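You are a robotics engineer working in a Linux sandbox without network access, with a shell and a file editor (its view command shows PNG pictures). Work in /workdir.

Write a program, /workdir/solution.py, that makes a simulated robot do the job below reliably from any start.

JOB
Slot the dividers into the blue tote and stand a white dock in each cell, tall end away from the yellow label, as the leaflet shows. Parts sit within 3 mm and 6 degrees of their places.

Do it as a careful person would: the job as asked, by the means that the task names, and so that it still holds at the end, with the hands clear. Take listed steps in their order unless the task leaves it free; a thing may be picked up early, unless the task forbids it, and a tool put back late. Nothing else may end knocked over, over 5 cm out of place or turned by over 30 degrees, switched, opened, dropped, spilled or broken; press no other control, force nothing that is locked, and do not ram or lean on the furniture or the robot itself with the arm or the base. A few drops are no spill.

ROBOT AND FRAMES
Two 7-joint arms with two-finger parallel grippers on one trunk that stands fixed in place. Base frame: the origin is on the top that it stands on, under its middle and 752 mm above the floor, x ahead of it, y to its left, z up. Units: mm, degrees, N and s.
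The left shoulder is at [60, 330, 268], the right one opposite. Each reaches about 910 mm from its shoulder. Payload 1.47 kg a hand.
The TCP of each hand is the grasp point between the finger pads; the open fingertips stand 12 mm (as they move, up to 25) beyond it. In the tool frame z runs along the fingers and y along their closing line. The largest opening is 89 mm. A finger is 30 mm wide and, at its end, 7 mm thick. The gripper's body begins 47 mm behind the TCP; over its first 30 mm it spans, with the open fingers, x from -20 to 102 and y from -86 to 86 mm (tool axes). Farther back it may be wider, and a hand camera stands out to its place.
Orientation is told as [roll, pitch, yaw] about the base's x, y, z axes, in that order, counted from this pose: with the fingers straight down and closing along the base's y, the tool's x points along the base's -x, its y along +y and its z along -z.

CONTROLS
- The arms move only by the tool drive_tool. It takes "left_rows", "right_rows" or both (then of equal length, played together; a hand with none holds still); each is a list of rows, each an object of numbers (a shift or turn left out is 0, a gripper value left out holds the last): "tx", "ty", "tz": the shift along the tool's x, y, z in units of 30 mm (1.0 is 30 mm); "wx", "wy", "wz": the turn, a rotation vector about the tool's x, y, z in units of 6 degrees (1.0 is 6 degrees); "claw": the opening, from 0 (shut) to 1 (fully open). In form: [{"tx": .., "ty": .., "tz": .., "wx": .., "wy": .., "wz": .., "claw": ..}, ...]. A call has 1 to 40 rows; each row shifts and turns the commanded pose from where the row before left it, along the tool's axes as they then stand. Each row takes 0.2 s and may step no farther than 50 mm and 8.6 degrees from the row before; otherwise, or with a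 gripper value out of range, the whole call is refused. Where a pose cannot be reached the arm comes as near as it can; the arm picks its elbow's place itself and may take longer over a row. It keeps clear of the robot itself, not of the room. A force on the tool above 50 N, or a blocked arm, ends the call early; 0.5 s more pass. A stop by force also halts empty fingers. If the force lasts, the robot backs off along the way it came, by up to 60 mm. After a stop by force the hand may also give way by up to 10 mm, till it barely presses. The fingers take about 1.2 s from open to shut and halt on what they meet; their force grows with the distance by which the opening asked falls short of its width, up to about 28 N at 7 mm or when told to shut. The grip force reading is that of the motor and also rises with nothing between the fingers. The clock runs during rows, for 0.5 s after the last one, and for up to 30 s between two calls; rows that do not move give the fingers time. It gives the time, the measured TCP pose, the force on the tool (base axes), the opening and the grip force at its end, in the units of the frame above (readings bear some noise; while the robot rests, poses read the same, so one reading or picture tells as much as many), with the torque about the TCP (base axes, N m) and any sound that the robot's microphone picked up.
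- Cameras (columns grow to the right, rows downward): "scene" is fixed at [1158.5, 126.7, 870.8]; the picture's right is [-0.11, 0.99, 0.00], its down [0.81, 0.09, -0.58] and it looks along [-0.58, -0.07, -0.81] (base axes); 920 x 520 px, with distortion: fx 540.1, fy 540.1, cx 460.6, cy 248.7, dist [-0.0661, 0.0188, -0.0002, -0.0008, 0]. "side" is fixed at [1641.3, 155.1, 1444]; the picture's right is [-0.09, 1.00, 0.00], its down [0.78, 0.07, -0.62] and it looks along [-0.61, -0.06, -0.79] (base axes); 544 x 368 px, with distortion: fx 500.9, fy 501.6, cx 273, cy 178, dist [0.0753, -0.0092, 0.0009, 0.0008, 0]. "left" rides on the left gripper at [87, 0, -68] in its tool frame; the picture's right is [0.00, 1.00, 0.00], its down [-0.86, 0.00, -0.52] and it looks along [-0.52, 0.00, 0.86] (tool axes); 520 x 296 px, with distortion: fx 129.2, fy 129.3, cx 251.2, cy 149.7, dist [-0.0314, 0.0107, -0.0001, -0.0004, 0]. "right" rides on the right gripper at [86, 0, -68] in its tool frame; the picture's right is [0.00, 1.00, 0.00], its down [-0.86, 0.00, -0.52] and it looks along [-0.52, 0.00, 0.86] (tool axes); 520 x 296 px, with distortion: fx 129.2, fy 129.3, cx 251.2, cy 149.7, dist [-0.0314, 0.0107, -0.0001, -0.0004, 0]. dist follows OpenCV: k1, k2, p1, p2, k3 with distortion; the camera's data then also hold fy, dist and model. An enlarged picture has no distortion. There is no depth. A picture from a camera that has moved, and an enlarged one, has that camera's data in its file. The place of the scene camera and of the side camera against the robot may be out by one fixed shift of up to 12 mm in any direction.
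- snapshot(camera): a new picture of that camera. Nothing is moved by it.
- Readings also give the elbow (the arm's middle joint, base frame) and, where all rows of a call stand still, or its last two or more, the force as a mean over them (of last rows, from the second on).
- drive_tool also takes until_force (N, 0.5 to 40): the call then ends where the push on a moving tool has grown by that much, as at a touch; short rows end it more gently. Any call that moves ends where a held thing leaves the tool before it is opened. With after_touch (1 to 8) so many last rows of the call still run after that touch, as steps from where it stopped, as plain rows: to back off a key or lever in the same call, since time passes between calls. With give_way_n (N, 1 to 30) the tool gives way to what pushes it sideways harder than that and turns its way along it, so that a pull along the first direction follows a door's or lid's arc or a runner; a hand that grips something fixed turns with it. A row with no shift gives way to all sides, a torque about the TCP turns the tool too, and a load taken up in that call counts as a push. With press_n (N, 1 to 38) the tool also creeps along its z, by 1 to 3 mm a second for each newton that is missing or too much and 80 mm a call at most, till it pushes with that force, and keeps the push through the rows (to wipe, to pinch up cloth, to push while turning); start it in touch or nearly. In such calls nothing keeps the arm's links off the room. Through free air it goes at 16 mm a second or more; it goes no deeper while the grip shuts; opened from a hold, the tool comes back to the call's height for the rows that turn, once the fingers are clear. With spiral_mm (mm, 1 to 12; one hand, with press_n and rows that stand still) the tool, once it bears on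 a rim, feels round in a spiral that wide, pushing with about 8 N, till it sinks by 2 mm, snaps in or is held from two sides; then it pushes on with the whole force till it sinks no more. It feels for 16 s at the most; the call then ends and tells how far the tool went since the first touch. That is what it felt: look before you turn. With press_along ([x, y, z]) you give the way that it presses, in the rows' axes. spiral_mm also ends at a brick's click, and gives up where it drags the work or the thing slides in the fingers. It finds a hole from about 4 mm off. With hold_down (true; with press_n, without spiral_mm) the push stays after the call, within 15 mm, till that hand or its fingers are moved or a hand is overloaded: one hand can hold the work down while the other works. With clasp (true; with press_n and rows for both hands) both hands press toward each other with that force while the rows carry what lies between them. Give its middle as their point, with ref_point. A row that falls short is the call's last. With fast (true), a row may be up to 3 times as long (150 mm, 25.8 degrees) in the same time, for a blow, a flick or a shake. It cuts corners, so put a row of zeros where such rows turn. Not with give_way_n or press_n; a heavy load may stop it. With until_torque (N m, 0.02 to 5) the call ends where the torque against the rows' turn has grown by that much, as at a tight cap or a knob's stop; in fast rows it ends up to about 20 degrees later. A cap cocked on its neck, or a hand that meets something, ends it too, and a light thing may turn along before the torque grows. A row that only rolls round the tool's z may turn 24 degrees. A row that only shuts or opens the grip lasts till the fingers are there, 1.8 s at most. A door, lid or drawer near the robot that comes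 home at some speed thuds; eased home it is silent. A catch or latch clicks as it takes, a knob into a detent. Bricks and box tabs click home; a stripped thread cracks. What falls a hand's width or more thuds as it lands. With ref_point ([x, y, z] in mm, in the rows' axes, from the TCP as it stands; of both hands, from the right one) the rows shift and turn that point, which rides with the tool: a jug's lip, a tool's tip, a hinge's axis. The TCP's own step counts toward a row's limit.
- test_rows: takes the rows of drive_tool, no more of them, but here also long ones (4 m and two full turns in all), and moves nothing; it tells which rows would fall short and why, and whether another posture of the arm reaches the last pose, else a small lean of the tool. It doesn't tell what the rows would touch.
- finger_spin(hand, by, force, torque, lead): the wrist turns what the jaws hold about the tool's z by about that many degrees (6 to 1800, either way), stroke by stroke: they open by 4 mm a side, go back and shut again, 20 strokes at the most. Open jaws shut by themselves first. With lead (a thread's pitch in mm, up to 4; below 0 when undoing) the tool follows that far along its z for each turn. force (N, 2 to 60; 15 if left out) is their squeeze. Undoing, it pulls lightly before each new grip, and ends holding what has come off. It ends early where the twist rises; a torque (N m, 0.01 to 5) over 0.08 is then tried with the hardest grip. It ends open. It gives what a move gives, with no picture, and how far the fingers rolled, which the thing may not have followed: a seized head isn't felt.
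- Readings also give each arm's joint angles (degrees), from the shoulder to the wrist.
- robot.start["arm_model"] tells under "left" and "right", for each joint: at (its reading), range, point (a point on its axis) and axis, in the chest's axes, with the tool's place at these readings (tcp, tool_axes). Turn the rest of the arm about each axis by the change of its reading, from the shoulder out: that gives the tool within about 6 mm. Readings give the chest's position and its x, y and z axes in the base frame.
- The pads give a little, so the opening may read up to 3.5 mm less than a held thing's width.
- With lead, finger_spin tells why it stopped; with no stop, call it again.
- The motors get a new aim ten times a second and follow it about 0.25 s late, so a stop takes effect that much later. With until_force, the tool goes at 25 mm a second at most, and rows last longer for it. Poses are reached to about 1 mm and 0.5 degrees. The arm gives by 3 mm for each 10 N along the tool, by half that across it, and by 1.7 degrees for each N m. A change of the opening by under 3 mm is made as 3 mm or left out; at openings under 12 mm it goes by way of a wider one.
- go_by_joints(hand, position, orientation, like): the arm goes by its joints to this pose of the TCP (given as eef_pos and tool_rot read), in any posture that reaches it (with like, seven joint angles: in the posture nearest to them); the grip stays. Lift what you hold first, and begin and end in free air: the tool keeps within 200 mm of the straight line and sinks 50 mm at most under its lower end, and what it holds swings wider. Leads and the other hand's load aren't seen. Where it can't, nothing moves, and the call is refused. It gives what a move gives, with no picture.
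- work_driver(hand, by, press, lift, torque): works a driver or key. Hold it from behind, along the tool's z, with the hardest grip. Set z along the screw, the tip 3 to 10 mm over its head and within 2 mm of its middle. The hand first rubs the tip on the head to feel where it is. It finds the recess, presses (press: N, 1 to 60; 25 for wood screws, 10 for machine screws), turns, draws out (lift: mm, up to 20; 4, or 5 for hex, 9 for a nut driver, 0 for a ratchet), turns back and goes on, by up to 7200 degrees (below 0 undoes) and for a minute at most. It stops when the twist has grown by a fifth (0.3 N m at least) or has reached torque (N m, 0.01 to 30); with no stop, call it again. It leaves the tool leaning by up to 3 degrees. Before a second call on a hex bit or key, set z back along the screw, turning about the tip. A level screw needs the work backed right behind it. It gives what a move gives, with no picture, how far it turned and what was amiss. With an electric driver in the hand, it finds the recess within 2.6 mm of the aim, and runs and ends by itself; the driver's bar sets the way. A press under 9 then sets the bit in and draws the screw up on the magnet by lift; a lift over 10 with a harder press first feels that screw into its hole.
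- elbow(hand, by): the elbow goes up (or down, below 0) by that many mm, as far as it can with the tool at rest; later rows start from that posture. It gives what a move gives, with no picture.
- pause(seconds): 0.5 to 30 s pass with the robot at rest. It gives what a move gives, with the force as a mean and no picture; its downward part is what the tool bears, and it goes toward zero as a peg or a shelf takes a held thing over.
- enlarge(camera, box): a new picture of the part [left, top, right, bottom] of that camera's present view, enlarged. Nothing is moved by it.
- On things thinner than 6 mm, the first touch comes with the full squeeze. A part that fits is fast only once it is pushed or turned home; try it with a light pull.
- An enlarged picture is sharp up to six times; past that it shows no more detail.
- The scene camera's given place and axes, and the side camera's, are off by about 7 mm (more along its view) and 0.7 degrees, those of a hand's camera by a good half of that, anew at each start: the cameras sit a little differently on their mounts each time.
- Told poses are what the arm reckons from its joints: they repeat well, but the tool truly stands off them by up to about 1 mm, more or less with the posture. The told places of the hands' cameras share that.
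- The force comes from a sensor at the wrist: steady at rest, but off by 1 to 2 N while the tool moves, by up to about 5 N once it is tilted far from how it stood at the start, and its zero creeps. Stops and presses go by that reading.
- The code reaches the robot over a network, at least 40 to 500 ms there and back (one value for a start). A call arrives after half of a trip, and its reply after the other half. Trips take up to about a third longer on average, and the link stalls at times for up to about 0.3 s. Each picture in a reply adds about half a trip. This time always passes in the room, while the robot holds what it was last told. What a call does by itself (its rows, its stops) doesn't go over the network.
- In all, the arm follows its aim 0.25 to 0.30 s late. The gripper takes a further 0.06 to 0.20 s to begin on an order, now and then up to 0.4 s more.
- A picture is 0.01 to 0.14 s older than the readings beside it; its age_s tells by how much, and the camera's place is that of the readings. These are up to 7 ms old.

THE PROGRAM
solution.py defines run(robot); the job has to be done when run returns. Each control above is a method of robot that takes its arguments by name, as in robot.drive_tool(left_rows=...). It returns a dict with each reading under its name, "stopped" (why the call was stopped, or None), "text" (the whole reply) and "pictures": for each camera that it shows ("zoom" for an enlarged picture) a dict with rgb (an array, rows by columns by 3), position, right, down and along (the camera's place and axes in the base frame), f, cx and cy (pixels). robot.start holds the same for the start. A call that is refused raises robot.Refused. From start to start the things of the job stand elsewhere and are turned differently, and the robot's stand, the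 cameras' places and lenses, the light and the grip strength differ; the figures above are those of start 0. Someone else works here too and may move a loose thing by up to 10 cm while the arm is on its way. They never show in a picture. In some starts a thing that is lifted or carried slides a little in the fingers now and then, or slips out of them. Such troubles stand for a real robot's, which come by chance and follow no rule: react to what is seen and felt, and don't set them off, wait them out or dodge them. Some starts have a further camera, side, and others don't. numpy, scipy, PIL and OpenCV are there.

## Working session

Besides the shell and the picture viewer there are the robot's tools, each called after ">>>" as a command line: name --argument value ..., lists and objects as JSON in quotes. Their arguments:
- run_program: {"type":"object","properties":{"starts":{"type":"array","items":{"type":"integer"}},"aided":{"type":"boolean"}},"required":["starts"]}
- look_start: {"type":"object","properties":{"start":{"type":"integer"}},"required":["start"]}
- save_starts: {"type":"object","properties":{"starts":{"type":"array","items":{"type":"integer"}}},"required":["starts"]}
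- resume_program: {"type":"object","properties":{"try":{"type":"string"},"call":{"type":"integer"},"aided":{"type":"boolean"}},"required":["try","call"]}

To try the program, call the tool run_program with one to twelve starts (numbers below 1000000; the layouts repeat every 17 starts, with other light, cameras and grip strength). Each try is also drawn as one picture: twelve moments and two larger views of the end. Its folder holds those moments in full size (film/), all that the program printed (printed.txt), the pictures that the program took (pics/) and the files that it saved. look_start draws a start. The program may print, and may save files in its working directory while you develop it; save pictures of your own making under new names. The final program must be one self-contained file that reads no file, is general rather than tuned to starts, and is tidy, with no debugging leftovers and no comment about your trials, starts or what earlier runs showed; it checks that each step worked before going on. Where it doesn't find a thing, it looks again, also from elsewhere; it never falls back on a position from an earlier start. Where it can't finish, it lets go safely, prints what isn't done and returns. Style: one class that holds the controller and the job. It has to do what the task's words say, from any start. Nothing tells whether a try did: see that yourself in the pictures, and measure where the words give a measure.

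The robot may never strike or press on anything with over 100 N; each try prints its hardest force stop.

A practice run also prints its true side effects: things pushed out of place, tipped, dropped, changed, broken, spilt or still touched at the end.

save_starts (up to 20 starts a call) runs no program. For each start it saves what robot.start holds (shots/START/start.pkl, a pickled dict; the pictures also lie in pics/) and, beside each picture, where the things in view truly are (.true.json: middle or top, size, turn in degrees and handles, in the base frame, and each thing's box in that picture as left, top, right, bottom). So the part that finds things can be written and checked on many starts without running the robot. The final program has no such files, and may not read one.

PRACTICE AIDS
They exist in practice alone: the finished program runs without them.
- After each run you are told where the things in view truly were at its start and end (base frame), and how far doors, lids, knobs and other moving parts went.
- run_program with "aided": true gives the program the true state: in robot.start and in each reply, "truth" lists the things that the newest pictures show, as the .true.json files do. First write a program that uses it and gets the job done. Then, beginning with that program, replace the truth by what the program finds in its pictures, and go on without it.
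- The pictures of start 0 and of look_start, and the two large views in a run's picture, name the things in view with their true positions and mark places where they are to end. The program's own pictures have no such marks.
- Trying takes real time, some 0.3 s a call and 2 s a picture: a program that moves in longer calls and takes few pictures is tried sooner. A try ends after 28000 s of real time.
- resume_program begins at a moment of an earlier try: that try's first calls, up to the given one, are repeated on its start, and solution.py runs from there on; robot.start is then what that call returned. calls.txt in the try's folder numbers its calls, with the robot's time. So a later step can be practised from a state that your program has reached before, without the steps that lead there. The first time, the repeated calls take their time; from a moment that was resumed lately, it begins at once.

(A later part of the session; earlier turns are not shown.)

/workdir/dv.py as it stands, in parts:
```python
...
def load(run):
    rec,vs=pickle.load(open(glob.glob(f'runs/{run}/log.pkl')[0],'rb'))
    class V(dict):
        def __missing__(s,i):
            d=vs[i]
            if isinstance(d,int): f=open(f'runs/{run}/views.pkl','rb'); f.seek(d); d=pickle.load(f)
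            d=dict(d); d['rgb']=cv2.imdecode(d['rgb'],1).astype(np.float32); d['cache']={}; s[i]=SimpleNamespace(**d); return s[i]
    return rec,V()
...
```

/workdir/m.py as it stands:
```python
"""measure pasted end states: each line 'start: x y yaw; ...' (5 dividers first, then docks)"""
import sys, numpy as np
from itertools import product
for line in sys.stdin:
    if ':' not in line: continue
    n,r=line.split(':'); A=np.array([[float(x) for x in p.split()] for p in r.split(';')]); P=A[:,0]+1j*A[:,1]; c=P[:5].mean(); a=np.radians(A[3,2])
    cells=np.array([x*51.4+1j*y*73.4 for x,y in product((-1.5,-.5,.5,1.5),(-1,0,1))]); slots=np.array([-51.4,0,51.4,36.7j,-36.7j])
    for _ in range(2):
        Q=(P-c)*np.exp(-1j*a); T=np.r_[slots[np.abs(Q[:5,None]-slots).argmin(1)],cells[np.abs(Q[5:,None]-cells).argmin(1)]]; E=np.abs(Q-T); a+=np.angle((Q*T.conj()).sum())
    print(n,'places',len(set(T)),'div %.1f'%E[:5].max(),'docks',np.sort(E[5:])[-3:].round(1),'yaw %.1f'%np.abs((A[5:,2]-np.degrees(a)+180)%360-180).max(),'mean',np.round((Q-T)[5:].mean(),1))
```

>>> run_program --starts '[310,311,312,313,314,315,316,317,318,319]'

```text
start 310: the program ran to its end; ended at 1094 s after 603 calls; force stops 0; side effects: none; picture: runs/042_start310/film.png
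truly, at the start (base frame, mm): long divider middle [359.0, 72.0, 24.0], turned 50.0 degrees; long divider middle [330.0, 97.0, 24.0], turned 50.0 degrees; long divider middle [301.0, 121.0, 24.0], turned 50.0 degrees; cross divider middle [669.0, 438.0, 24.0], turned 50.0 degrees; cross divider middle [640.0, 463.0, 24.0], turned 50.0 degrees; white charging dock middle [525.0, 27.0, 31.0], turned 54.0 degrees; white charging dock middle [473.0, -34.0, 31.0], turned 49.0 degrees; white charging dock middle [446.0, -116.0, 31.0], turned -9.0 degrees; white charging dock middle [457.0, 84.0, 31.0], turned 53.0 degrees; white charging dock middle [408.0, 25.0, 31.0], turned 51.0 degrees; white charging dock middle [349.0, -42.0, 31.0], turned 14.0 degrees; white charging dock middle [741.0, 282.0, 31.0], turned 51.0 degrees; white charging dock middle [788.0, 324.0, 31.0], turned 39.0 degrees; white charging dock middle [883.0, 393.0, 30.0], turned -89.0 degrees; white charging dock middle [674.0, 339.0, 31.0], turned 53.0 degrees; white charging dock middle [723.0, 397.0, 31.0], turned 48.0 degrees
truly, at the end (base frame, mm): long divider middle [529.0, 174.0, 28.0], turned 140.0 degrees; long divider middle [562.0, 213.0, 28.0], turned 140.0 degrees; long divider middle [596.0, 252.0, 28.0], turned 140.0 degrees; cross divider middle [590.0, 189.0, 28.0], turned 50.0 degrees; cross divider middle [534.0, 237.0, 28.0], turned 50.0 degrees; white charging dock middle [546.0, 194.0, 35.0], turned 50.0 degrees; white charging dock middle [513.0, 155.0, 35.0], turned 50.0 degrees; white charging dock middle [488.0, 243.0, 35.0], turned 50.0 degrees; white charging dock middle [557.0, 319.0, 35.0], turned 50.0 degrees; white charging dock middle [523.0, 281.0, 35.0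], turned 50.0 degrees; white charging dock middle [457.0, 201.0, 35.0], turned 50.0 degrees; white charging dock middle [568.0, 107.0, 35.0], turned 49.0 degrees; white charging dock middle [635.0, 186.0, 35.0], turned 51.0 degrees; white charging dock middle [668.0, 225.0, 35.0], turned 50.0 degrees; white charging dock middle [580.0, 233.0, 35.0], turned 50.0 degrees; white charging dock middle [612.0, 272.0, 35.0], turned 50.0 degrees
The tote is packed.

start 311: the program ran to its end; ended at 1061 s after 666 calls; force stops 0; side effects: none; picture: runs/042_start311/film.png
truly, at the start (base frame, mm): long divider middle [358.0, 35.0, 22.0], turned 38.0 degrees; long divider middle [335.0, 65.0, 22.0], turned 38.0 degrees; long divider middle [311.0, 95.0, 22.0], turned 38.0 degrees; cross divider middle [736.0, 331.0, 22.0], turned 38.0 degrees; cross divider middle [712.0, 361.0, 22.0], turned 38.0 degrees; white charging dock middle [512.0, -43.0, 29.0], turned 43.0 degrees; white charging dock middle [449.0, -92.0, 29.0], turned 38.0 degrees; white charging dock middle [382.0, -176.0, 29.0], turned 56.0 degrees; white charging dock middle [457.0, 26.0, 29.0], turned 42.0 degrees; white charging dock middle [397.0, -21.0, 29.0], turned 39.0 degrees; white charging dock middle [337.0, -68.0, 29.0], turned 35.0 degrees; white charging dock middle [775.0, 163.0, 29.0], turned 39.0 degrees; white charging dock middle [859.0, 157.0, 26.0], turned 33.0 degrees; white charging dock middle [702.0, 415.0, 29.0], turned 105.0 degrees; white charging dock middle [721.0, 233.0, 29.0], turned 42.0 degrees; white charging dock middle [780.0, 279.0, 29.0], turned 36.0 degrees
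truly, at the end (base frame, mm): long divider middle [545.0, 101.0, 26.0], turned 128.0 degrees; long divider middle [585.0, 133.0, 26.0], turned -52.0 degrees; long divider middle [626.0, 164.0, 26.0], turned 128.0 degrees; cross divider middle [608.0, 104.0, 26.0], turned 38.0 degrees; cross divider middle [563.0, 162.0, 26.0], turned 38.0 degrees; white charging dock middle [565.0, 117.0, 33.0], turned 39.0 degrees; white charging dock middle [560.0, 207.0, 33.0], turned 40.0 degrees; white charging dock middle [479.0, 143.0, 33.0], turned 39.0 degrees; white charging dock middle [525.0, 86.0, 33.0], turned 41.0 degrees; white charging dock middle [602.0, 238.0, 33.0], turned 39.0 degrees; white charging dock middle [521.0, 174.0, 33.0], turned 39.0 degrees; white charging dock middle [570.0, 27.0, 33.0], turned 39.0 degrees; white charging dock middle [651.0, 90.0, 33.0], turned 39.0 degrees; white charging dock middle [606.0, 150.0, 33.0], turned 39.0 degrees; white charging dock middle [646.0, 181.0, 33.0], turned 38.0 degrees; white charging dock middle [611.0, 59.0, 33.0], turned 39.0 degrees
The tote is packed.

start 312: the program ran to its end; ended at 901 s after 600 calls; force stops 0; side effects: none; picture: runs/042_start312/film.png
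truly, at the start (base frame, mm): long divider middle [340.0, 42.0, 21.0], turned 42.0 degrees; long divider middle [315.0, 71.0, 21.0], turned 42.0 degrees; long divider middle [290.0, 99.0, 21.0], turned 42.0 degrees; cross divider middle [699.0, 361.0, 21.0], turned 42.0 degrees; cross divider middle [674.0, 389.0, 21.0], turned 42.0 degrees; white charging dock middle [498.0, -26.0, 28.0], turned 46.0 degrees; white charging dock middle [461.0, -97.0, 28.0], turned 33.0 degrees; white charging dock middle [384.0, -127.0, 28.0], turned 45.0 degrees; white charging dock middle [440.0, 40.0, 28.0], turned 45.0 degrees; white charging dock middle [382.0, -11.0, 28.0], turned 43.0 degrees; white charging dock middle [325.0, -62.0, 28.0], turned 39.0 degrees; white charging dock middle [786.0, 137.0, 25.0], turned 10.0 degrees; white charging dock middle [805.0, 246.0, 28.0], turned 45.0 degrees; white charging dock middle [864.0, 298.0, 28.0], turned 46.0 degrees; white charging dock middle [691.0, 262.0, 28.0], turned 45.0 degrees; white charging dock middle [747.0, 312.0, 28.0], turned 39.0 degrees
truly, at the end (base frame, mm): long divider middle [524.0, 120.0, 25.0], turned 131.0 degrees; long divider middle [563.0, 153.0, 25.0], turned 131.0 degrees; long divider middle [601.0, 187.0, 25.0], turned 131.0 degrees; cross divider middle [587.0, 125.0, 25.0], turned 41.0 degrees; cross divider middle [538.0, 181.0, 25.0], turned 41.0 degrees; white charging dock middle [542.0, 136.0, 32.0], turned 42.0 degrees; white charging dock middle [572.0, 259.0, 32.0], turned 41.0 degrees; white charging dock middle [494.0, 191.0, 32.0], turned 42.0 degrees; white charging dock middle [505.0, 103.0, 32.0], turned 43.0 degrees; white charging dock middle [533.0, 225.0, 32.0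], turned 41.0 degrees; white charging dock middle [455.0, 157.0, 32.0], turned 41.0 degrees; white charging dock middle [630.0, 116.0, 32.0], turned 41.0 degrees; white charging dock middle [553.0, 48.0, 32.0], turned 41.0 degrees; white charging dock middle [668.0, 150.0, 32.0], turned 41.0 degrees; white charging dock middle [581.0, 170.0, 32.0], turned 41.0 degrees; white charging dock middle [620.0, 204.0, 32.0], turned 41.0 degrees
The tote is packed.

start 313: the program ran to its end; ended at 1161 s after 708 calls; force stops 0; side effects: none; picture: runs/042_start313/film.png
truly, at the start (base frame, mm): long divider middle [368.0, 115.0, 25.0], turned 50.0 degrees; long divider middle [339.0, 139.0, 25.0], turned 50.0 degrees; long divider middle [310.0, 164.0, 25.0], turned 50.0 degrees; cross divider middle [678.0, 481.0, 25.0], turned 50.0 degrees; cross divider middle [649.0, 506.0, 25.0], turned 50.0 degrees; white charging dock middle [561.0, 64.0, 33.0], turned -122.0 degrees; white charging dock middle [483.0, 9.0, 33.0], turned 49.0 degrees; white charging dock middle [436.0, -46.0, 33.0], turned 53.0 degrees; white charging dock middle [467.0, 126.0, 33.0], turned 54.0 degrees; white charging dock middle [417.0, 68.0, 33.0], turned 51.0 degrees; white charging dock middle [368.0, 10.0, 33.0], turned 47.0 degrees; white charging dock middle [750.0, 325.0, 33.0], turned 51.0 degrees; white charging dock middle [799.0, 383.0, 33.0], turned 53.0 degrees; white charging dock middle [849.0, 443.0, 33.0], turned 54.0 degrees; white charging dock middle [683.0, 383.0, 33.0], turned 53.0 degrees; white charging dock middle [732.0, 440.0, 33.0], turned 48.0 degrees
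truly, at the end (base frame, mm): long divider middle [539.0, 218.0, 29.0], turned 140.0 degrees; long divider middle [573.0, 257.0, 29.0], turned 140.0 degrees; long divider middle [606.0, 296.0, 29.0], turned 140.0 degrees; cross divider middle [600.0, 233.0, 29.0], turned 50.0 degrees; cross divider middle [544.0, 281.0, 29.0], turned 50.0 degrees; white charging dock middle [556.0, 238.0, 37.0], turned 51.0 degrees; white charging dock middle [522.0, 197.0, 37.0], turned 50.0 degrees; white charging dock middle [566.0, 363.0, 37.0], turned 49.0 degrees; white charging dock middle [533.0, 324.0, 37.0], turned 52.0 degrees; white charging dock middle [466.0, 246.0, 37.0], turned 51.0 degrees; white charging dock middle [500.0, 286.0, 37.0], turned 51.0 degrees; white charging dock middle [578.0, 149.0, 37.0], turned 49.0 degrees; white charging dock middle [611.0, 189.0, 37.0], turned 49.0 degrees; white charging dock middle [678.0, 267.0, 37.0], turned 48.0 degrees; white charging dock middle [590.0, 277.0, 37.0], turned 50.0 degrees; white charging dock middle [623.0, 315.0, 37.0], turned 49.0 degrees
Setback: a dock slipped out.
Setback: a dock slipped out.
Setback: a dock did not stay as it was put.
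The tote is packed.

start 314: the program ran to its end; ended at 941 s after 688 calls; force stops 0; side effects: none; picture: runs/042_start314/film.png
truly, at the start (base frame, mm): long divider middle [402.0, 35.0, 21.0], turned 48.0 degrees; long divider middle [373.0, 60.0, 21.0], turned 48.0 degrees; long divider middle [345.0, 85.0, 21.0], turned 48.0 degrees; cross divider middle [723.0, 391.0, 21.0], turned 48.0 degrees; cross divider middle [694.0, 417.0, 21.0], turned 48.0 degrees; white charging dock middle [582.0, 3.0, 29.0], turned -136.0 degrees; white charging dock middle [513.0, -75.0, 29.0], turned 48.0 degrees; white charging dock middle [465.0, -128.0, 29.0], turned 51.0 degrees; white charging dock middle [483.0, 57.0, 29.0], turned -26.0 degrees; white charging dock middle [450.0, -14.0, 29.0], turned 49.0 degrees; white charging dock middle [399.0, -70.0, 29.0], turned 45.0 degrees; white charging dock middle [790.0, 233.0, 29.0], turned 49.0 degrees; white charging dock middle [854.0, 265.0, 29.0], turned -122.0 degrees; white charging dock middle [916.0, 330.0, 29.0], turned -2.0 degrees; white charging dock middle [725.0, 292.0, 29.0], turned 51.0 degrees; white charging dock middle [775.0, 348.0, 29.0], turned 46.0 degrees
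truly, at the end (base frame, mm): long divider middle [575.0, 131.0, 25.0], turned 138.0 degrees; long divider middle [609.0, 169.0, 25.0], turned 138.0 degrees; long divider middle [644.0, 208.0, 25.0], turned 138.0 degrees; cross divider middle [636.0, 144.0, 25.0], turned 48.0 degrees; cross divider middle [582.0, 194.0, 25.0], turned 48.0 degrees; white charging dock middle [592.0, 151.0, 33.0], turned 47.0 degrees; white charging dock middle [557.0, 112.0, 33.0], turned 48.0 degrees; white charging dock middle [538.0, 200.0, 33.0], turned 48.0 degrees; white charging dock middle [608.0, 276.0, 33.0], turned 48.0 degrees; white charging dock middle [571.0, 238.0, 33.0], turned 50.0 degrees; white charging dock middle [503.0, 161.0, 33.0], turned 49.0 degrees; white charging dock middle [613.0, 63.0, 33.0], turned 48.0 degrees; white charging dock middle [682.0, 140.0, 33.0], turned 48.0 degrees; white charging dock middle [715.0, 178.0, 33.0], turned 47.0 degrees; white charging dock middle [626.0, 189.0, 33.0], turned 48.0 degrees; white charging dock middle [661.0, 227.0, 33.0], turned 48.0 degrees
Setback: a dock slipped out.
Setback: a dock slipped out.
Setback: a dock slipped out.
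The tote is packed.

start 315: the program ran to its end; ended at 911 s after 629 calls; force stops 0; side effects: none; picture: runs/042_start315/film.png
truly, at the start (base frame, mm): long divider middle [464.0, -200.0, 25.0], turned 89.0 degrees; long divider middle [426.0, -199.0, 25.0], turned 89.0 degrees; long divider middle [388.0, -198.0, 25.0], turned 89.0 degrees; cross divider middle [473.0, 280.0, 25.0], turned 89.0 degrees; cross divider middle [435.0, 281.0, 25.0], turned 89.0 degrees; white charging dock middle [621.0, -129.0, 32.0], turned 93.0 degrees; white charging dock middle [620.0, -209.0, 32.0], turned 89.0 degrees; white charging dock middle [620.0, -330.0, 30.0], turned -44.0 degrees; white charging dock middle [533.0, -128.0, 32.0], turned 93.0 degrees; white charging dock middle [532.0, -205.0, 32.0], turned 90.0 degrees; white charging dock middle [530.0, -281.0, 32.0], turned 86.0 degrees; white charging dock middle [668.0, 210.0, 32.0], turned 97.0 degrees; white charging dock middle [651.0, 287.0, 32.0], turned -63.0 degrees; white charging dock middle [660.0, 375.0, 32.0], turned -139.0 degrees; white charging dock middle [539.0, 207.0, 32.0], turned 92.0 degrees; white charging dock middle [552.0, 286.0, 32.0], turned 169.0 degrees
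truly, at the end (base frame, mm): long divider middle [531.0, -12.0, 29.0], turned 179.0 degrees; long divider middle [532.0, 39.0, 29.0], turned 179.0 degrees; long divider middle [533.0, 91.0, 29.0], turned 179.0 degrees; cross divider middle [569.0, 38.0, 29.0], turned 89.0 degrees; cross divider middle [496.0, 40.0, 29.0], turned 89.0 degrees; white charging dock middle [605.0, 12.0, 36.0], turned 89.0 degrees; white charging dock middle [534.0, 117.0, 36.0], turned 90.0 degrees; white charging dock middle [532.0, 66.0, 36.0], turned 88.0 degrees; white charging dock middle [531.0, 14.0, 36.0], turned 90.0 degrees; white charging dock middle [458.0, 67.0, 36.0], turned 88.0 degrees; white charging dock middle [457.0, -36.0, 36.0], turned 89.0 degrees; white charging dock middle [607.0, 114.0, 36.0], turned 89.0 degrees; white charging dock middle [604.0, -41.0, 36.0], turned 89.0 degrees; white charging dock middle [605.0, 63.0, 36.0], turned 89.0 degrees; white charging dock middle [531.0, -37.0, 36.0], turned 90.0 degrees; white charging dock middle [461.0, 118.0, 36.0], turned 89.0 degrees
Setback: a dock could not be gripped.
Setback: a dock slipped out.
Setback: a dock slipped out.
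The tote is packed.

start 316: the program ran to its end; ended at 4740 s after 2050 calls; force stops 0; side effects: tt dock8 on the floor; picture: runs/042_start316/film.png
truly, at the start (base frame, mm): long divider middle [270.0, 98.0, 26.0], turned 41.0 degrees; long divider middle [245.0, 127.0, 26.0], turned 41.0 degrees; long divider middle [220.0, 156.0, 26.0], turned 41.0 degrees; cross divider middle [633.0, 413.0, 26.0], turned 41.0 degrees; cross divider middle [608.0, 442.0, 26.0], turned 41.0 degrees; white charging dock middle [428.0, 28.0, 33.0], turned 45.0 degrees; white charging dock middle [367.0, -24.0, 33.0], turned 41.0 degrees; white charging dock middle [313.0, -71.0, 33.0], turned 44.0 degrees; white charging dock middle [370.0, 95.0, 33.0], turned 45.0 degrees; white charging dock middle [312.0, 45.0, 33.0], turned 42.0 degrees; white charging dock middle [254.0, -5.0, 33.0], turned 38.0 degrees; white charging dock middle [663.0, 238.0, 33.0], turned 28.0 degrees; white charging dock middle [737.0, 298.0, 33.0], turned 44.0 degrees; white charging dock middle [803.0, 336.0, 33.0], turned -124.0 degrees; white charging dock middle [623.0, 315.0, 33.0], turned 44.0 degrees; white charging dock middle [679.0, 364.0, 33.0], turned 39.0 degrees
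truly, at the end (base frame, mm): long divider middle [453.0, 174.0, 30.0], turned 131.0 degrees; long divider middle [492.0, 208.0, 30.0], turned 131.0 degrees; long divider middle [532.0, 241.0, 30.0], turned 131.0 degrees; cross divider middle [517.0, 180.0, 30.0], turned 41.0 degrees; cross divider middle [468.0, 235.0, 30.0], turned 41.0 degrees; white charging dock middle [473.0, 190.0, 37.0], turned 41.0 degrees; white charging dock middle [433.0, 157.0, 37.0], turned 40.0 degrees; white charging dock middle [386.0, 212.0, 37.0], turned 40.0 degrees; white charging dock middle [503.0, 313.0, 37.0], turned 40.0 degrees; white charging dock middle [464.0, 279.0, 37.0], turned 41.0 degrees; white charging dock middle [425.0, 246.0, 37.0], turned 40.0 degrees; white charging dock middle [551.0, 257.0, 37.0], turned 40.0 degrees; white charging dock middle [520.0, 136.0, 37.0], turned 42.0 degrees; white charging dock middle [1175.0, -97.0, -731.0], turned 54.0 degrees; white charging dock middle [511.0, 225.0, 37.0], turned 40.0 degrees; white charging dock middle [482.0, 101.0, 37.0], turned 41.0 degrees
Setback: a dock slipped out.
Setback: a dock slipped out.
Setback: a dock is not where it was.
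Setback: no dock can be taken.
Setback: no dock can be taken.
Setback: no dock can be taken.
Setback: no dock can be taken.
Setback: no dock can be taken.
Setback: no dock can be taken.
Not in place: dock.

start 317: the program ran to its end; ended at 825 s after 553 calls; force stops 0; side effects: none; picture: runs/042_start317/film.png
truly, at the start (base frame, mm): long divider middle [381.0, 60.0, 18.0], turned 47.0 degrees; long divider middle [353.0, 86.0, 18.0], turned 47.0 degrees; long divider middle [325.0, 112.0, 18.0], turned 47.0 degrees; cross divider middle [708.0, 411.0, 18.0], turned 47.0 degrees; cross divider middle [681.0, 437.0, 18.0], turned 47.0 degrees; white charging dock middle [544.0, 7.0, 25.0], turned 51.0 degrees; white charging dock middle [495.0, -69.0, 25.0], turned 52.0 degrees; white charging dock middle [428.0, -157.0, 23.0], turned -40.0 degrees; white charging dock middle [480.0, 67.0, 25.0], turned 51.0 degrees; white charging dock middle [428.0, 11.0, 25.0], turned 48.0 degrees; white charging dock middle [368.0, -31.0, 25.0], turned -112.0 degrees; white charging dock middle [810.0, 233.0, 24.0], turned 59.0 degrees; white charging dock middle [825.0, 307.0, 25.0], turned 50.0 degrees; white charging dock middle [878.0, 364.0, 25.0], turned 51.0 degrees; white charging dock middle [709.0, 312.0, 25.0], turned 50.0 degrees; white charging dock middle [760.0, 367.0, 25.0], turned 45.0 degrees
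truly, at the end (base frame, mm): long divider middle [555.0, 154.0, 22.0], turned 137.0 degrees; long divider middle [590.0, 192.0, 22.0], turned 137.0 degrees; long divider middle [625.0, 230.0, 22.0], turned 137.0 degrees; cross divider middle [617.0, 167.0, 22.0], turned 47.0 degrees; cross divider middle [563.0, 217.0, 22.0], turned 47.0 degrees; white charging dock middle [572.0, 173.0, 29.0], turned 47.0 degrees; white charging dock middle [537.0, 135.0, 29.0], turned 47.0 degrees; white charging dock middle [484.0, 187.0, 29.0], turned 47.0 degrees; white charging dock middle [589.0, 298.0, 29.0], turned 47.0 degrees; white charging dock middle [554.0, 260.0, 29.0], turned 47.0 degrees; white charging dock middle [519.0, 222.0, 29.0], turned 47.0 degrees; white charging dock middle [591.0, 85.0, 29.0], turned 48.0 degrees; white charging dock middle [626.0, 123.0, 29.0], turned 47.0 degrees; white charging dock middle [697.0, 197.0, 29.0], turned 47.0 degrees; white charging dock middle [608.0, 211.0, 29.0], turned 48.0 degrees; white charging dock middle [643.0, 248.0, 29.0], turned 48.0 degrees
The tote is packed.

start 318: the program ran to its end; ended at 788 s after 539 calls; force stops 0; side effects: none; picture: runs/042_start318/film.png
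truly, at the start (base frame, mm): long divider middle [341.0, 96.0, 19.0], turned 45.0 degrees; long divider middle [315.0, 123.0, 19.0], turned 45.0 degrees; long divider middle [288.0, 150.0, 19.0], turned 45.0 degrees; cross divider middle [684.0, 433.0, 19.0], turned 45.0 degrees; cross divider middle [657.0, 460.0, 19.0], turned 45.0 degrees; white charging dock middle [452.0, 90.0, 26.0], turned -3.0 degrees; white charging dock middle [446.0, -20.0, 26.0], turned 44.0 degrees; white charging dock middle [390.0, -104.0, 26.0], turned -154.0 degrees; white charging dock middle [227.0, 159.0, 17.0], turned 135.0 degrees; white charging dock middle [386.0, 45.0, 26.0], turned 46.0 degrees; white charging dock middle [343.0, -27.0, 26.0], turned -46.0 degrees; white charging dock middle [743.0, 240.0, 26.0], turned 44.0 degrees; white charging dock middle [795.0, 324.0, 26.0], turned 48.0 degrees; white charging dock middle [851.0, 378.0, 26.0], turned 49.0 degrees; white charging dock middle [680.0, 334.0, 26.0], turned 48.0 degrees; white charging dock middle [734.0, 386.0, 26.0], turned 42.0 degrees
truly, at the end (base frame, mm): long divider middle [521.0, 183.0, 23.0], turned 134.0 degrees; long divider middle [558.0, 219.0, 23.0], turned 134.0 degrees; long divider middle [594.0, 255.0, 23.0], turned 134.0 degrees; cross divider middle [583.0, 193.0, 23.0], turned 44.0 degrees; cross divider middle [532.0, 245.0, 23.0], turned 44.0 degrees; white charging dock middle [502.0, 165.0, 30.0], turned 44.0 degrees; white charging dock middle [539.0, 200.0, 30.0], turned 45.0 degrees; white charging dock middle [488.0, 254.0, 30.0], turned 45.0 degrees; white charging dock middle [451.0, 218.0, 30.0], turned 44.0 degrees; white charging dock middle [562.0, 325.0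, 30.0], turned 44.0 degrees; white charging dock middle [524.0, 290.0, 30.0], turned 44.0 degrees; white charging dock middle [553.0, 113.0, 30.0], turned 46.0 degrees; white charging dock middle [591.0, 149.0, 30.0], turned 45.0 degrees; white charging dock middle [663.0, 221.0, 30.0], turned 46.0 degrees; white charging dock middle [576.0, 238.0, 30.0], turned 45.0 degrees; white charging dock middle [613.0, 273.0, 30.0], turned 44.0 degrees
The tote is packed.

start 319: the program ran to its end; ended at 960 s after 637 calls; force stops 0; side effects: none; picture: runs/042_start319/film.png
truly, at the start (base frame, mm): long divider middle [319.0, 116.0, 23.0], turned 43.0 degrees; long divider middle [293.0, 144.0, 23.0], turned 43.0 degrees; long divider middle [268.0, 172.0, 23.0], turned 43.0 degrees; cross divider middle [673.0, 440.0, 23.0], turned 43.0 degrees; cross divider middle [647.0, 468.0, 23.0], turned 43.0 degrees; white charging dock middle [494.0, 64.0, 30.0], turned 31.0 degrees; white charging dock middle [419.0, -4.0, 30.0], turned 42.0 degrees; white charging dock middle [347.0, -89.0, 30.0], turned -100.0 degrees; white charging dock middle [418.0, 115.0, 30.0], turned 46.0 degrees; white charging dock middle [362.0, 63.0, 30.0], turned 44.0 degrees; white charging dock middle [281.0, 5.0, 30.0], turned -7.0 degrees; white charging dock middle [724.0, 276.0, 30.0], turned 43.0 degrees; white charging dock middle [781.0, 328.0, 30.0], turned 46.0 degrees; white charging dock middle [805.0, 447.0, 30.0], turned 99.0 degrees; white charging dock middle [649.0, 337.0, 30.0], turned -162.0 degrees; white charging dock middle [721.0, 392.0, 30.0], turned 40.0 degrees
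truly, at the end (base frame, mm): long divider middle [501.0, 196.0, 27.0], turned 132.0 degrees; long divider middle [539.0, 230.0, 27.0], turned 133.0 degrees; long divider middle [577.0, 265.0, 27.0], turned 132.0 degrees; cross divider middle [564.0, 203.0, 27.0], turned 43.0 degrees; cross divider middle [514.0, 257.0, 27.0], turned 43.0 degrees; white charging dock middle [520.0, 213.0, 34.0], turned 43.0 degrees; white charging dock middle [481.0, 179.0, 34.0], turned 43.0 degrees; white charging dock middle [432.0, 233.0, 34.0], turned 43.0 degrees; white charging dock middle [547.0, 337.0, 34.0], turned 43.0 degrees; white charging dock middle [509.0, 302.0, 34.0], turned 43.0 degrees; white charging dock middle [469.0, 269.0, 34.0], turned 43.0 degrees; white charging dock middle [569.0, 159.0, 34.0], turned 42.0 degrees; white charging dock middle [607.0, 193.0, 34.0], turned 42.0 degrees; white charging dock middle [645.0, 228.0, 34.0], turned 42.0 degrees; white charging dock middle [558.0, 248.0, 34.0], turned 43.0 degrees; white charging dock middle [531.0, 125.0, 34.0], turned 42.0 degrees
Setback: a dock slipped out.
Setback: a dock slipped out.
Setback: a dock slipped out.
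The tote is packed.
```

```bash
cd /workdir && cp solution.py final_042.py && python3 m.py <<'E'
310: 529 174 140;562 213 140;596 252 140;590 189 50;534 237 50;546 194 50;513 155 50;488 243 50;557 319 50;523 281 50;457 201 50;568 107 49;635 186 51;668 225 50;580 233 50;612 272 50
311: 545 101 128;585 133 -52;626 164 128;608 104 38;563 162 38;565 117 39;560 207 40;479 143 39;525 86 41;602 238 39;521 174 39;570 27 39;651 90 39;606 150 39;646 181 38;611 59 39
312: 524 120 131;563 153 131;601 187 131;587 125 41;538 181 41;542 136 42;572 259 41;494 191 42;505 103 43;533 225 41;455 157 41;630 116 41;553 48 41;668 150 41;581 170 41;620 204 41
313: 539 218 140;573 257 140;606 296 140;600 233 50;544 281 50;556 238 51;522 197 50;566 363 49;533 324 52;466 246 51;500 286 51;578 149 49;611 189 49;678 267 48;590 277 50;623 315 49
314: 575 131 138;609 169 138;644 208 138;636 144 48;582 194 48;592 151 47;557 112 48;538 200 48;608 276 48;571 238 50;503 161 49;613 63 48;682 140 48;715 178 47;626 189 48;661 227 48
315: 531 -12 179;532 39 179;533 91 179;569 38 89;496 40 89;605 12 89;534 117 90;532 66 88;531 14 90;458 67 88;457 -36 89;607 114 89;604 -41 89;605 63 89;531 -37 90;461 118 89
317: 555 154 137;590 192 137;625 230 137;617 167 47;563 217 47;572 173 47;537 135 47;484 187 47;589 298 47;554 260 47;519 222 47;591 85 48;626 123 47;697 197 47;608 211 48;643 248 48
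318: 521 183 134;558 219 134;594 255 134;583 193 44;532 245 44;502 165 44;539 200 45;488 254 45;451 218 44;562 325 44;524 290 44;553 113 46;591 149 45;663 221 46;576 238 45;613 273 44
319: 501 196 132;539 230 133;577 265 132;564 203 43;514 257 43;520 213 43;481 179 43;432 233 43;547 337 43;509 302 43;469 269 43;569 159 42;607 193 42;645 228 42;558 248 43;531 125 42
E
ls runs/042_start316 runs/042_start316/film; ls runs/042_start316/pics | wc -l; head -5 runs/042_start316/calls.txt; grep -n -i "left the tool\|thud\|sound" runs/042_start316/calls.txt | head
```

```text
310 places 16 div 0.5 docks [1.1 1.2 2.6] yaw 1.4 mean (0.5+0.2j)
311 places 16 div 0.5 docks [1.  1.3 1.4] yaw 3.0 mean (0.2-0.1j)
312 places 16 div 0.8 docks [1.2 1.2 1.4] yaw 1.5 mean (-0.3+0.5j)
313 places 16 div 0.6 docks [1.  1.5 1.7] yaw 2.6 mean (-0.4-0.2j)
314 places 16 div 0.8 docks [1.  1.4 1.8] yaw 2.0 mean (0.5+0.2j)
315 places 16 div 0.6 docks [1.4 1.4 1.5] yaw 1.4 mean (0.2+0.3j)
317 places 16 div 0.5 docks [1.1 1.3 1.5] yaw 1.2 mean (-0.2-0.4j)
318 places 16 div 0.4 docks [1.  1.1 1.2] yaw 1.7 mean 0.3j
319 places 16 div 0.6 docks [0.9 0.9 2.3] yaw 0.9 mean (0.1+0.6j)
runs/042_start316:
calls.txt
film
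film.png
pics
printed.txt
solution.py

runs/042_start316/film:
00_0s.png
01_71s.png
02_206s.png
03_404s.png
04_702s.png
05_1118s.png
06_1590s.png
07_2490s.png
08_2913s.png
09_3418s.png
10_4244s.png
11_4740s.png
1776
1 3.8 s drive_tool
2 7.9 s drive_tool
3 8.0 s snapshot
4 13.1 s go_by_joints
5 16.1 s go_by_joints
```

View /workdir/runs/042_start316/film.png

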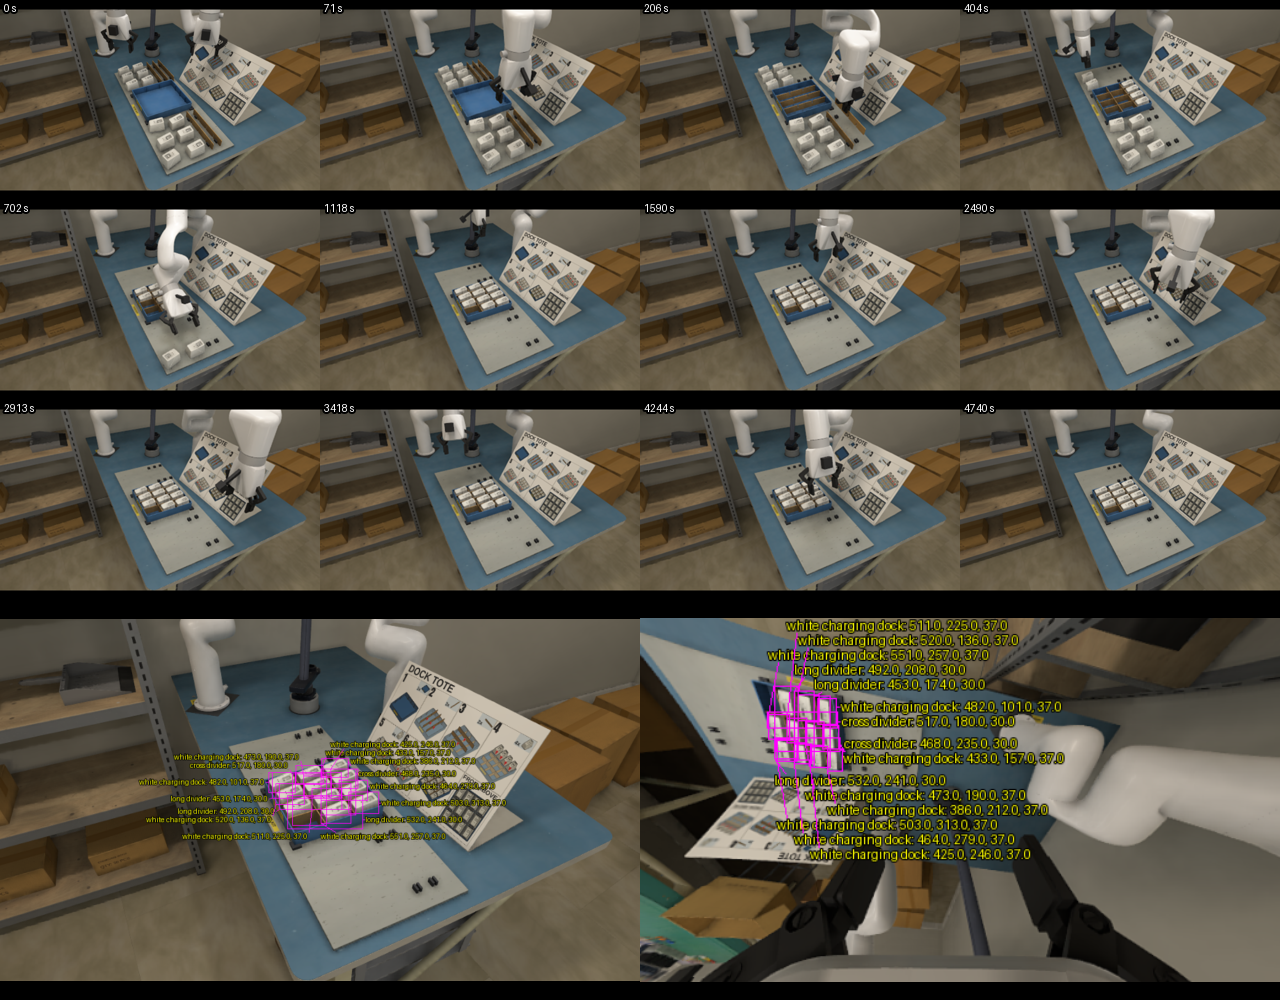

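```bash
cd /workdir && awk '$2>690 && $2<1130' runs/042_start316/calls.txt | awk '{printf "%s:%s:%s ", $1,$2,substr($4,1,3)}' | fold -w 220; echo; ls runs/042_start316/pics | grep png | sed -n 150,260p | tr '\n' ' '; cat runs/042_start316/pics/$(ls runs/042_start316/pics | grep json | sed -n 200p)
```

```text
521:695.6:go_ 522:697.4:go_ 523:699.2:dri 524:699.3:enl 525:700.4:dri 526:701.9:dri 527:707.9:dri 528:710.1:dri 529:713.5:dri 530:715.4:go_ 531:717.0:dri 532:717.1:enl 533:717.2:enl 534:717.4:enl 535:717.6:enl 536:718.6:
dri 537:718.6:enl 538:718.8:enl 539:718.9:enl 540:719.1:enl 541:720.1:dri 542:724.4:dri 543:725.9:dri 544:729.3:dri 545:729.4:enl 546:729.5:enl 547:729.6:enl 548:729.9:enl 549:734.3:go_ 550:735.7:dri 551:735.8:enl 552:73
7.6:dri 553:739.0:dri 554:745.0:dri 555:746.9:dri 556:750.3:dri 557:751.9:go_ 558:753.8:dri 559:753.8:enl 560:754.0:enl 561:754.1:enl 562:754.3:enl 563:755.3:dri 564:755.4:enl 565:755.5:enl 566:755.7:enl 567:755.9:enl 56
8:756.9:dri 569:760.3:dri 570:761.5:dri 571:765.0:dri 572:765.0:enl 573:765.2:enl 574:765.3:enl 575:765.5:enl 576:774.1:go_ 577:775.9:go_ 578:778.5:dri 579:778.6:enl 580:779.7:dri 581:781.2:dri 582:787.2:dri 583:789.4:dr
i 584:792.8:dri 585:794.4:go_ 586:797.6:go_ 587:800.8:go_ 588:803.0:dri 589:803.1:enl 590:805.8:go_ 591:806.8:dri 592:806.9:enl 593:809.6:go_ 594:810.7:dri 595:810.8:enl 596:813.4:go_ 597:814.4:dri 598:814.5:enl 599:814.
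7:enl 600:814.8:enl 601:848.2:go_ 602:851.5:go_ 603:852.5:dri 604:852.6:enl 605:857.1:go_ 606:858.1:dri 607:858.2:enl 608:858.4:enl 609:858.5:enl 610:863.7:go_ 611:866.6:go_ 612:867.6:dri 613:867.7:enl 614:871.7:go_ 615:
872.8:dri 616:872.8:enl 617:873.0:enl 618:873.1:enl 619:879.2:go_ 620:880.2:dri 621:880.3:enl 622:884.8:go_ 623:885.8:dri 624:885.9:enl 625:886.0:enl 626:886.2:enl 627:892.6:go_ 628:893.6:dri 629:893.7:enl 630:898.1:go_ 
631:899.2:dri 632:899.2:enl 633:899.4:enl 634:899.5:enl 635:904.4:go_ 636:905.5:dri 637:905.5:enl 638:909.8:go_ 639:912.3:go_ 640:913.3:dri 641:913.4:enl 642:913.6:enl 643:913.7:enl 644:918.6:go_ 645:922.6:go_ 646:923.6:
dri 647:923.7:enl 648:928.2:go_ 649:929.2:dri 650:929.3:enl 651:929.5:enl 652:929.6:enl 653:934.8:go_ 654:937.5:go_ 655:938.5:dri 656:938.6:enl 657:941.6:go_ 658:942.7:dri 659:942.8:enl 660:942.9:enl 661:943.0:enl 662:94
9.3:go_ 663:950.3:dri 664:950.4:enl 665:954.5:go_ 666:955.6:dri 667:955.7:enl 668:955.8:enl 669:956.0:enl 670:961.7:go_ 671:962.7:dri 672:962.8:enl 673:965.5:go_ 674:966.5:dri 675:966.6:enl 676:969.3:go_ 677:970.4:dri 67
8:970.4:enl 679:973.1:go_ 680:974.1:dri 681:974.2:enl 682:974.4:enl 683:974.5:enl 684:1008.2:go_ 685:1011.8:go_ 686:1012.9:dri 687:1012.9:enl 688:1015.6:go_ 689:1016.6:dri 690:1016.7:enl 691:1019.4:go_ 692:1020.5:dri 693
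:1020.6:enl 694:1023.2:go_ 695:1024.2:dri 696:1024.3:enl 697:1024.5:enl 698:1024.7:enl 699:1057.6:go_ 700:1060.6:go_ 701:1061.6:dri 702:1061.7:enl 703:1066.0:go_ 704:1067.7:go_ 705:1068.8:dri 706:1068.8:enl 707:1071.0:go
_ 708:1072.0:dri 709:1072.1:enl 710:1074.8:go_ 711:1075.8:dri 712:1075.9:enl 713:1076.0:enl 714:1076.2:enl 715:1110.5:go_ 716:1114.5:go_ 717:1115.6:dri 718:1115.6:enl 719:1118.3:go_ 720:1119.4:dri 721:1119.5:enl 722:1122
.2:go_ 723:1123.2:dri 724:1123.3:enl 725:1126.9:go_ 
1234_zoom.png 1235_zoom.png 1236_zoom.png 1241_zoom.png 1244_zoom.png 1247_zoom.png 1250_zoom.png 1251_zoom.png 1252_zoom.png 1256_zoom.png 1259_zoom.png 1262_zoom.png 1265_zoom.png 1266_zoom.png 1267_zoom.png 1271_zoom.png 1274_zoom.png 1277_zoom.png 127_zoom.png 1280_zoom.png 1281_zoom.png 1282_zoom.png 1287_zoom.png 128_zoom.png 1290_zoom.png 1293_zoom.png 1296_zoom.png 1297_zoom.png 1298_zoom.png 129_zoom.png 1302_zoom.png 1305_zoom.png 1306_zoom.png 1307_zoom.png 130_zoom.png 1311_zoom.png 1314_zoom.png 1315_zoom.png 1316_zoom.png 1319_zoom.png 1322_zoom.png 1323_zoom.png 1324_zoom.png 1328_zoom.png 1331_zoom.png 1332_zoom.png 1333_zoom.png 1336_zoom.png 133_zoom.png 1340_zoom.png 1341_zoom.png 1342_zoom.png 1346_zoom.png 1349_zoom.png 1350_zoom.png 1351_zoom.png 1356_zoom.png 1359_zoom.png 1360_zoom.png 1361_zoom.png 1364_zoom.png 1367_zoom.png 1368_zoom.png 1369_zoom.png 1372_zoom.png 1375_zoom.png 1378_zoom.png 1381_zoom.png 1382_zoom.png 1383_zoom.png 1387_zoom.png 1390_zoom.png 1393_zoom.png 1396_zoom.png 1397_zoom.png 1398_zoom.png 1402_zoom.png 1406_zoom.png 1409_zoom.png 1413_zoom.png 1414_zoom.png 1415_zoom.png 1419_zoom.png 1422_zoom.png 1425_zoom.png 1430_zoom.png 1431_zoom.png 1432_zoom.png 1436_zoom.png 143_zoom.png 1440_zoom.png 1443_zoom.png 1447_zoom.png 1448_zoom.png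 1449_zoom.png 144_zoom.png 1453_zoom.png 1457_zoom.png 145_zoom.png 1460_zoom.png 1463_zoom.png 1464_zoom.png 1465_zoom.png 1469_zoom.png 146_zoom.png 1472_zoom.png 1475_zoom.png 1478_zoom.png 1479_zoom.png 1480_zoom.png 1484_zoom.png {"position": [1204.4, 422.5, 667.3], "right": [-0.2889, 0.9574, 0.0], "down": [0.6053, 0.1827, -0.7747], "along": [-0.7417, -0.2238, -0.6323], "f": 2193.2, "cx": 889.8, "cy": 508.7, "age_s": 0.048}
```

```bash
cd /workdir && rm -f v/a.png && python3 - <<'E'
import cv2,glob,numpy as np,json
ims=[]
for n in (573,579,589,592,595,598,599,600,608):
    f=glob.glob(f'runs/042_start316/pics/{n:03d}_*.png')
    if not f: print('no',n); continue
    im=cv2.imread(f[0]); im=cv2.resize(im,(520,296)); cv2.putText(im,str(n),(5,20),0,0.7,(0,255,255),2); ims.append(im)
    print(n,json.load(open(f[0][:-3]+'json'))['position'])
while len(ims)%3: ims.append(ims[0]*0)
cv2.imwrite('v/a.png',np.vstack([np.hstack(ims[i:i+3]) for i in range(0,len(ims),3)]))
E
```

```text
no 573
no 579
no 589
no 592
595 [1788.8, 648.2, 1079.5]
no 598
599 [427.5, 28.6, 201.5]
no 600
608 [616.8, 105.2, 181.2]
```

View /workdir/v/a.png

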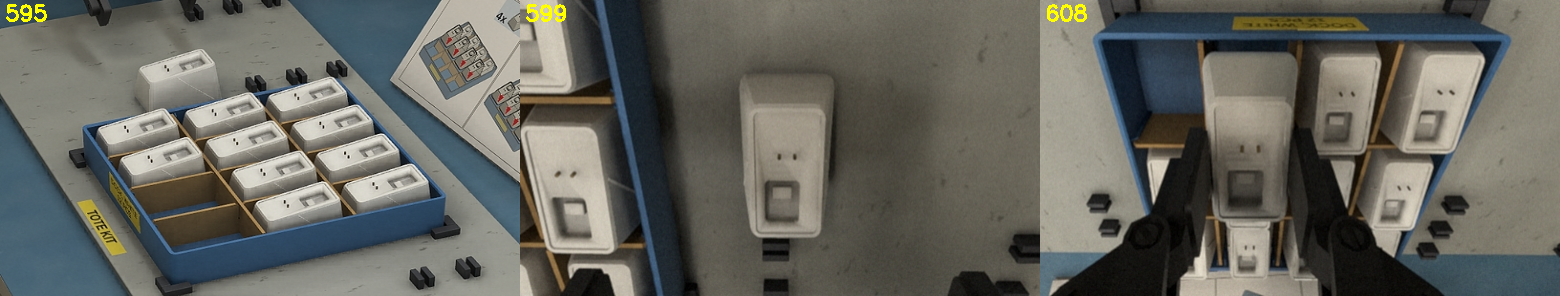

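```bash
cd /workdir && rm -f v/a.png && python3 - <<'E'
import cv2,glob,numpy as np,json
ims=[]
for n in range(620,660):
    f=glob.glob(f'runs/042_start316/pics/{n:03d}_*.png')
    if not f or len(ims)==12: continue
    im=cv2.imread(f[0]); im=cv2.resize(im,(520,296)); cv2.putText(im,str(n),(5,20),0,0.7,(0,255,255),2); ims.append(im)
    j=json.load(open(f[0][:-3]+'json'));print(n,j['position'],j['along'])
while len(ims)%3: ims.append(ims[0]*0)
cv2.imwrite('v/a.png',np.vstack([np.hstack(ims[i:i+3]) for i in range(0,len(ims),3)]))
E
```

```text
621 [616.1, 105.9, 207.2] [-0.3289, 0.3835, -0.863]
622 [1204.4, 422.5, 667.3] [-0.7417, -0.2238, -0.6323]
623 [1788.8, 648.2, 1079.5] [-0.7684, -0.2624, -0.5837]
624 [616.2, 105.9, 206.9] [-0.3291, 0.3835, -0.8628]
629 [746.9, 250.4, 193.8] [0.2679, 0.3988, -0.877]
639 [451.1, -23.3, 295.6] [0.3943, 0.3409, -0.8535]
642 [560.6, -30.3, 295.7] [-0.3375, 0.3919, -0.8558]
645 [567.4, 78.3, 295.8] [-0.3945, -0.3346, -0.8558]
648 [458.9, 86.0, 295.8] [0.3338, -0.394, -0.8564]
649 [1204.4, 422.5, 667.3] [-0.7417, -0.2238, -0.6323]
650 [1788.8, 648.2, 1079.5] [-0.7684, -0.2624, -0.5837]
655 [239.9, 1.3, 295.6] [0.3929, 0.3367, -0.8557]
```

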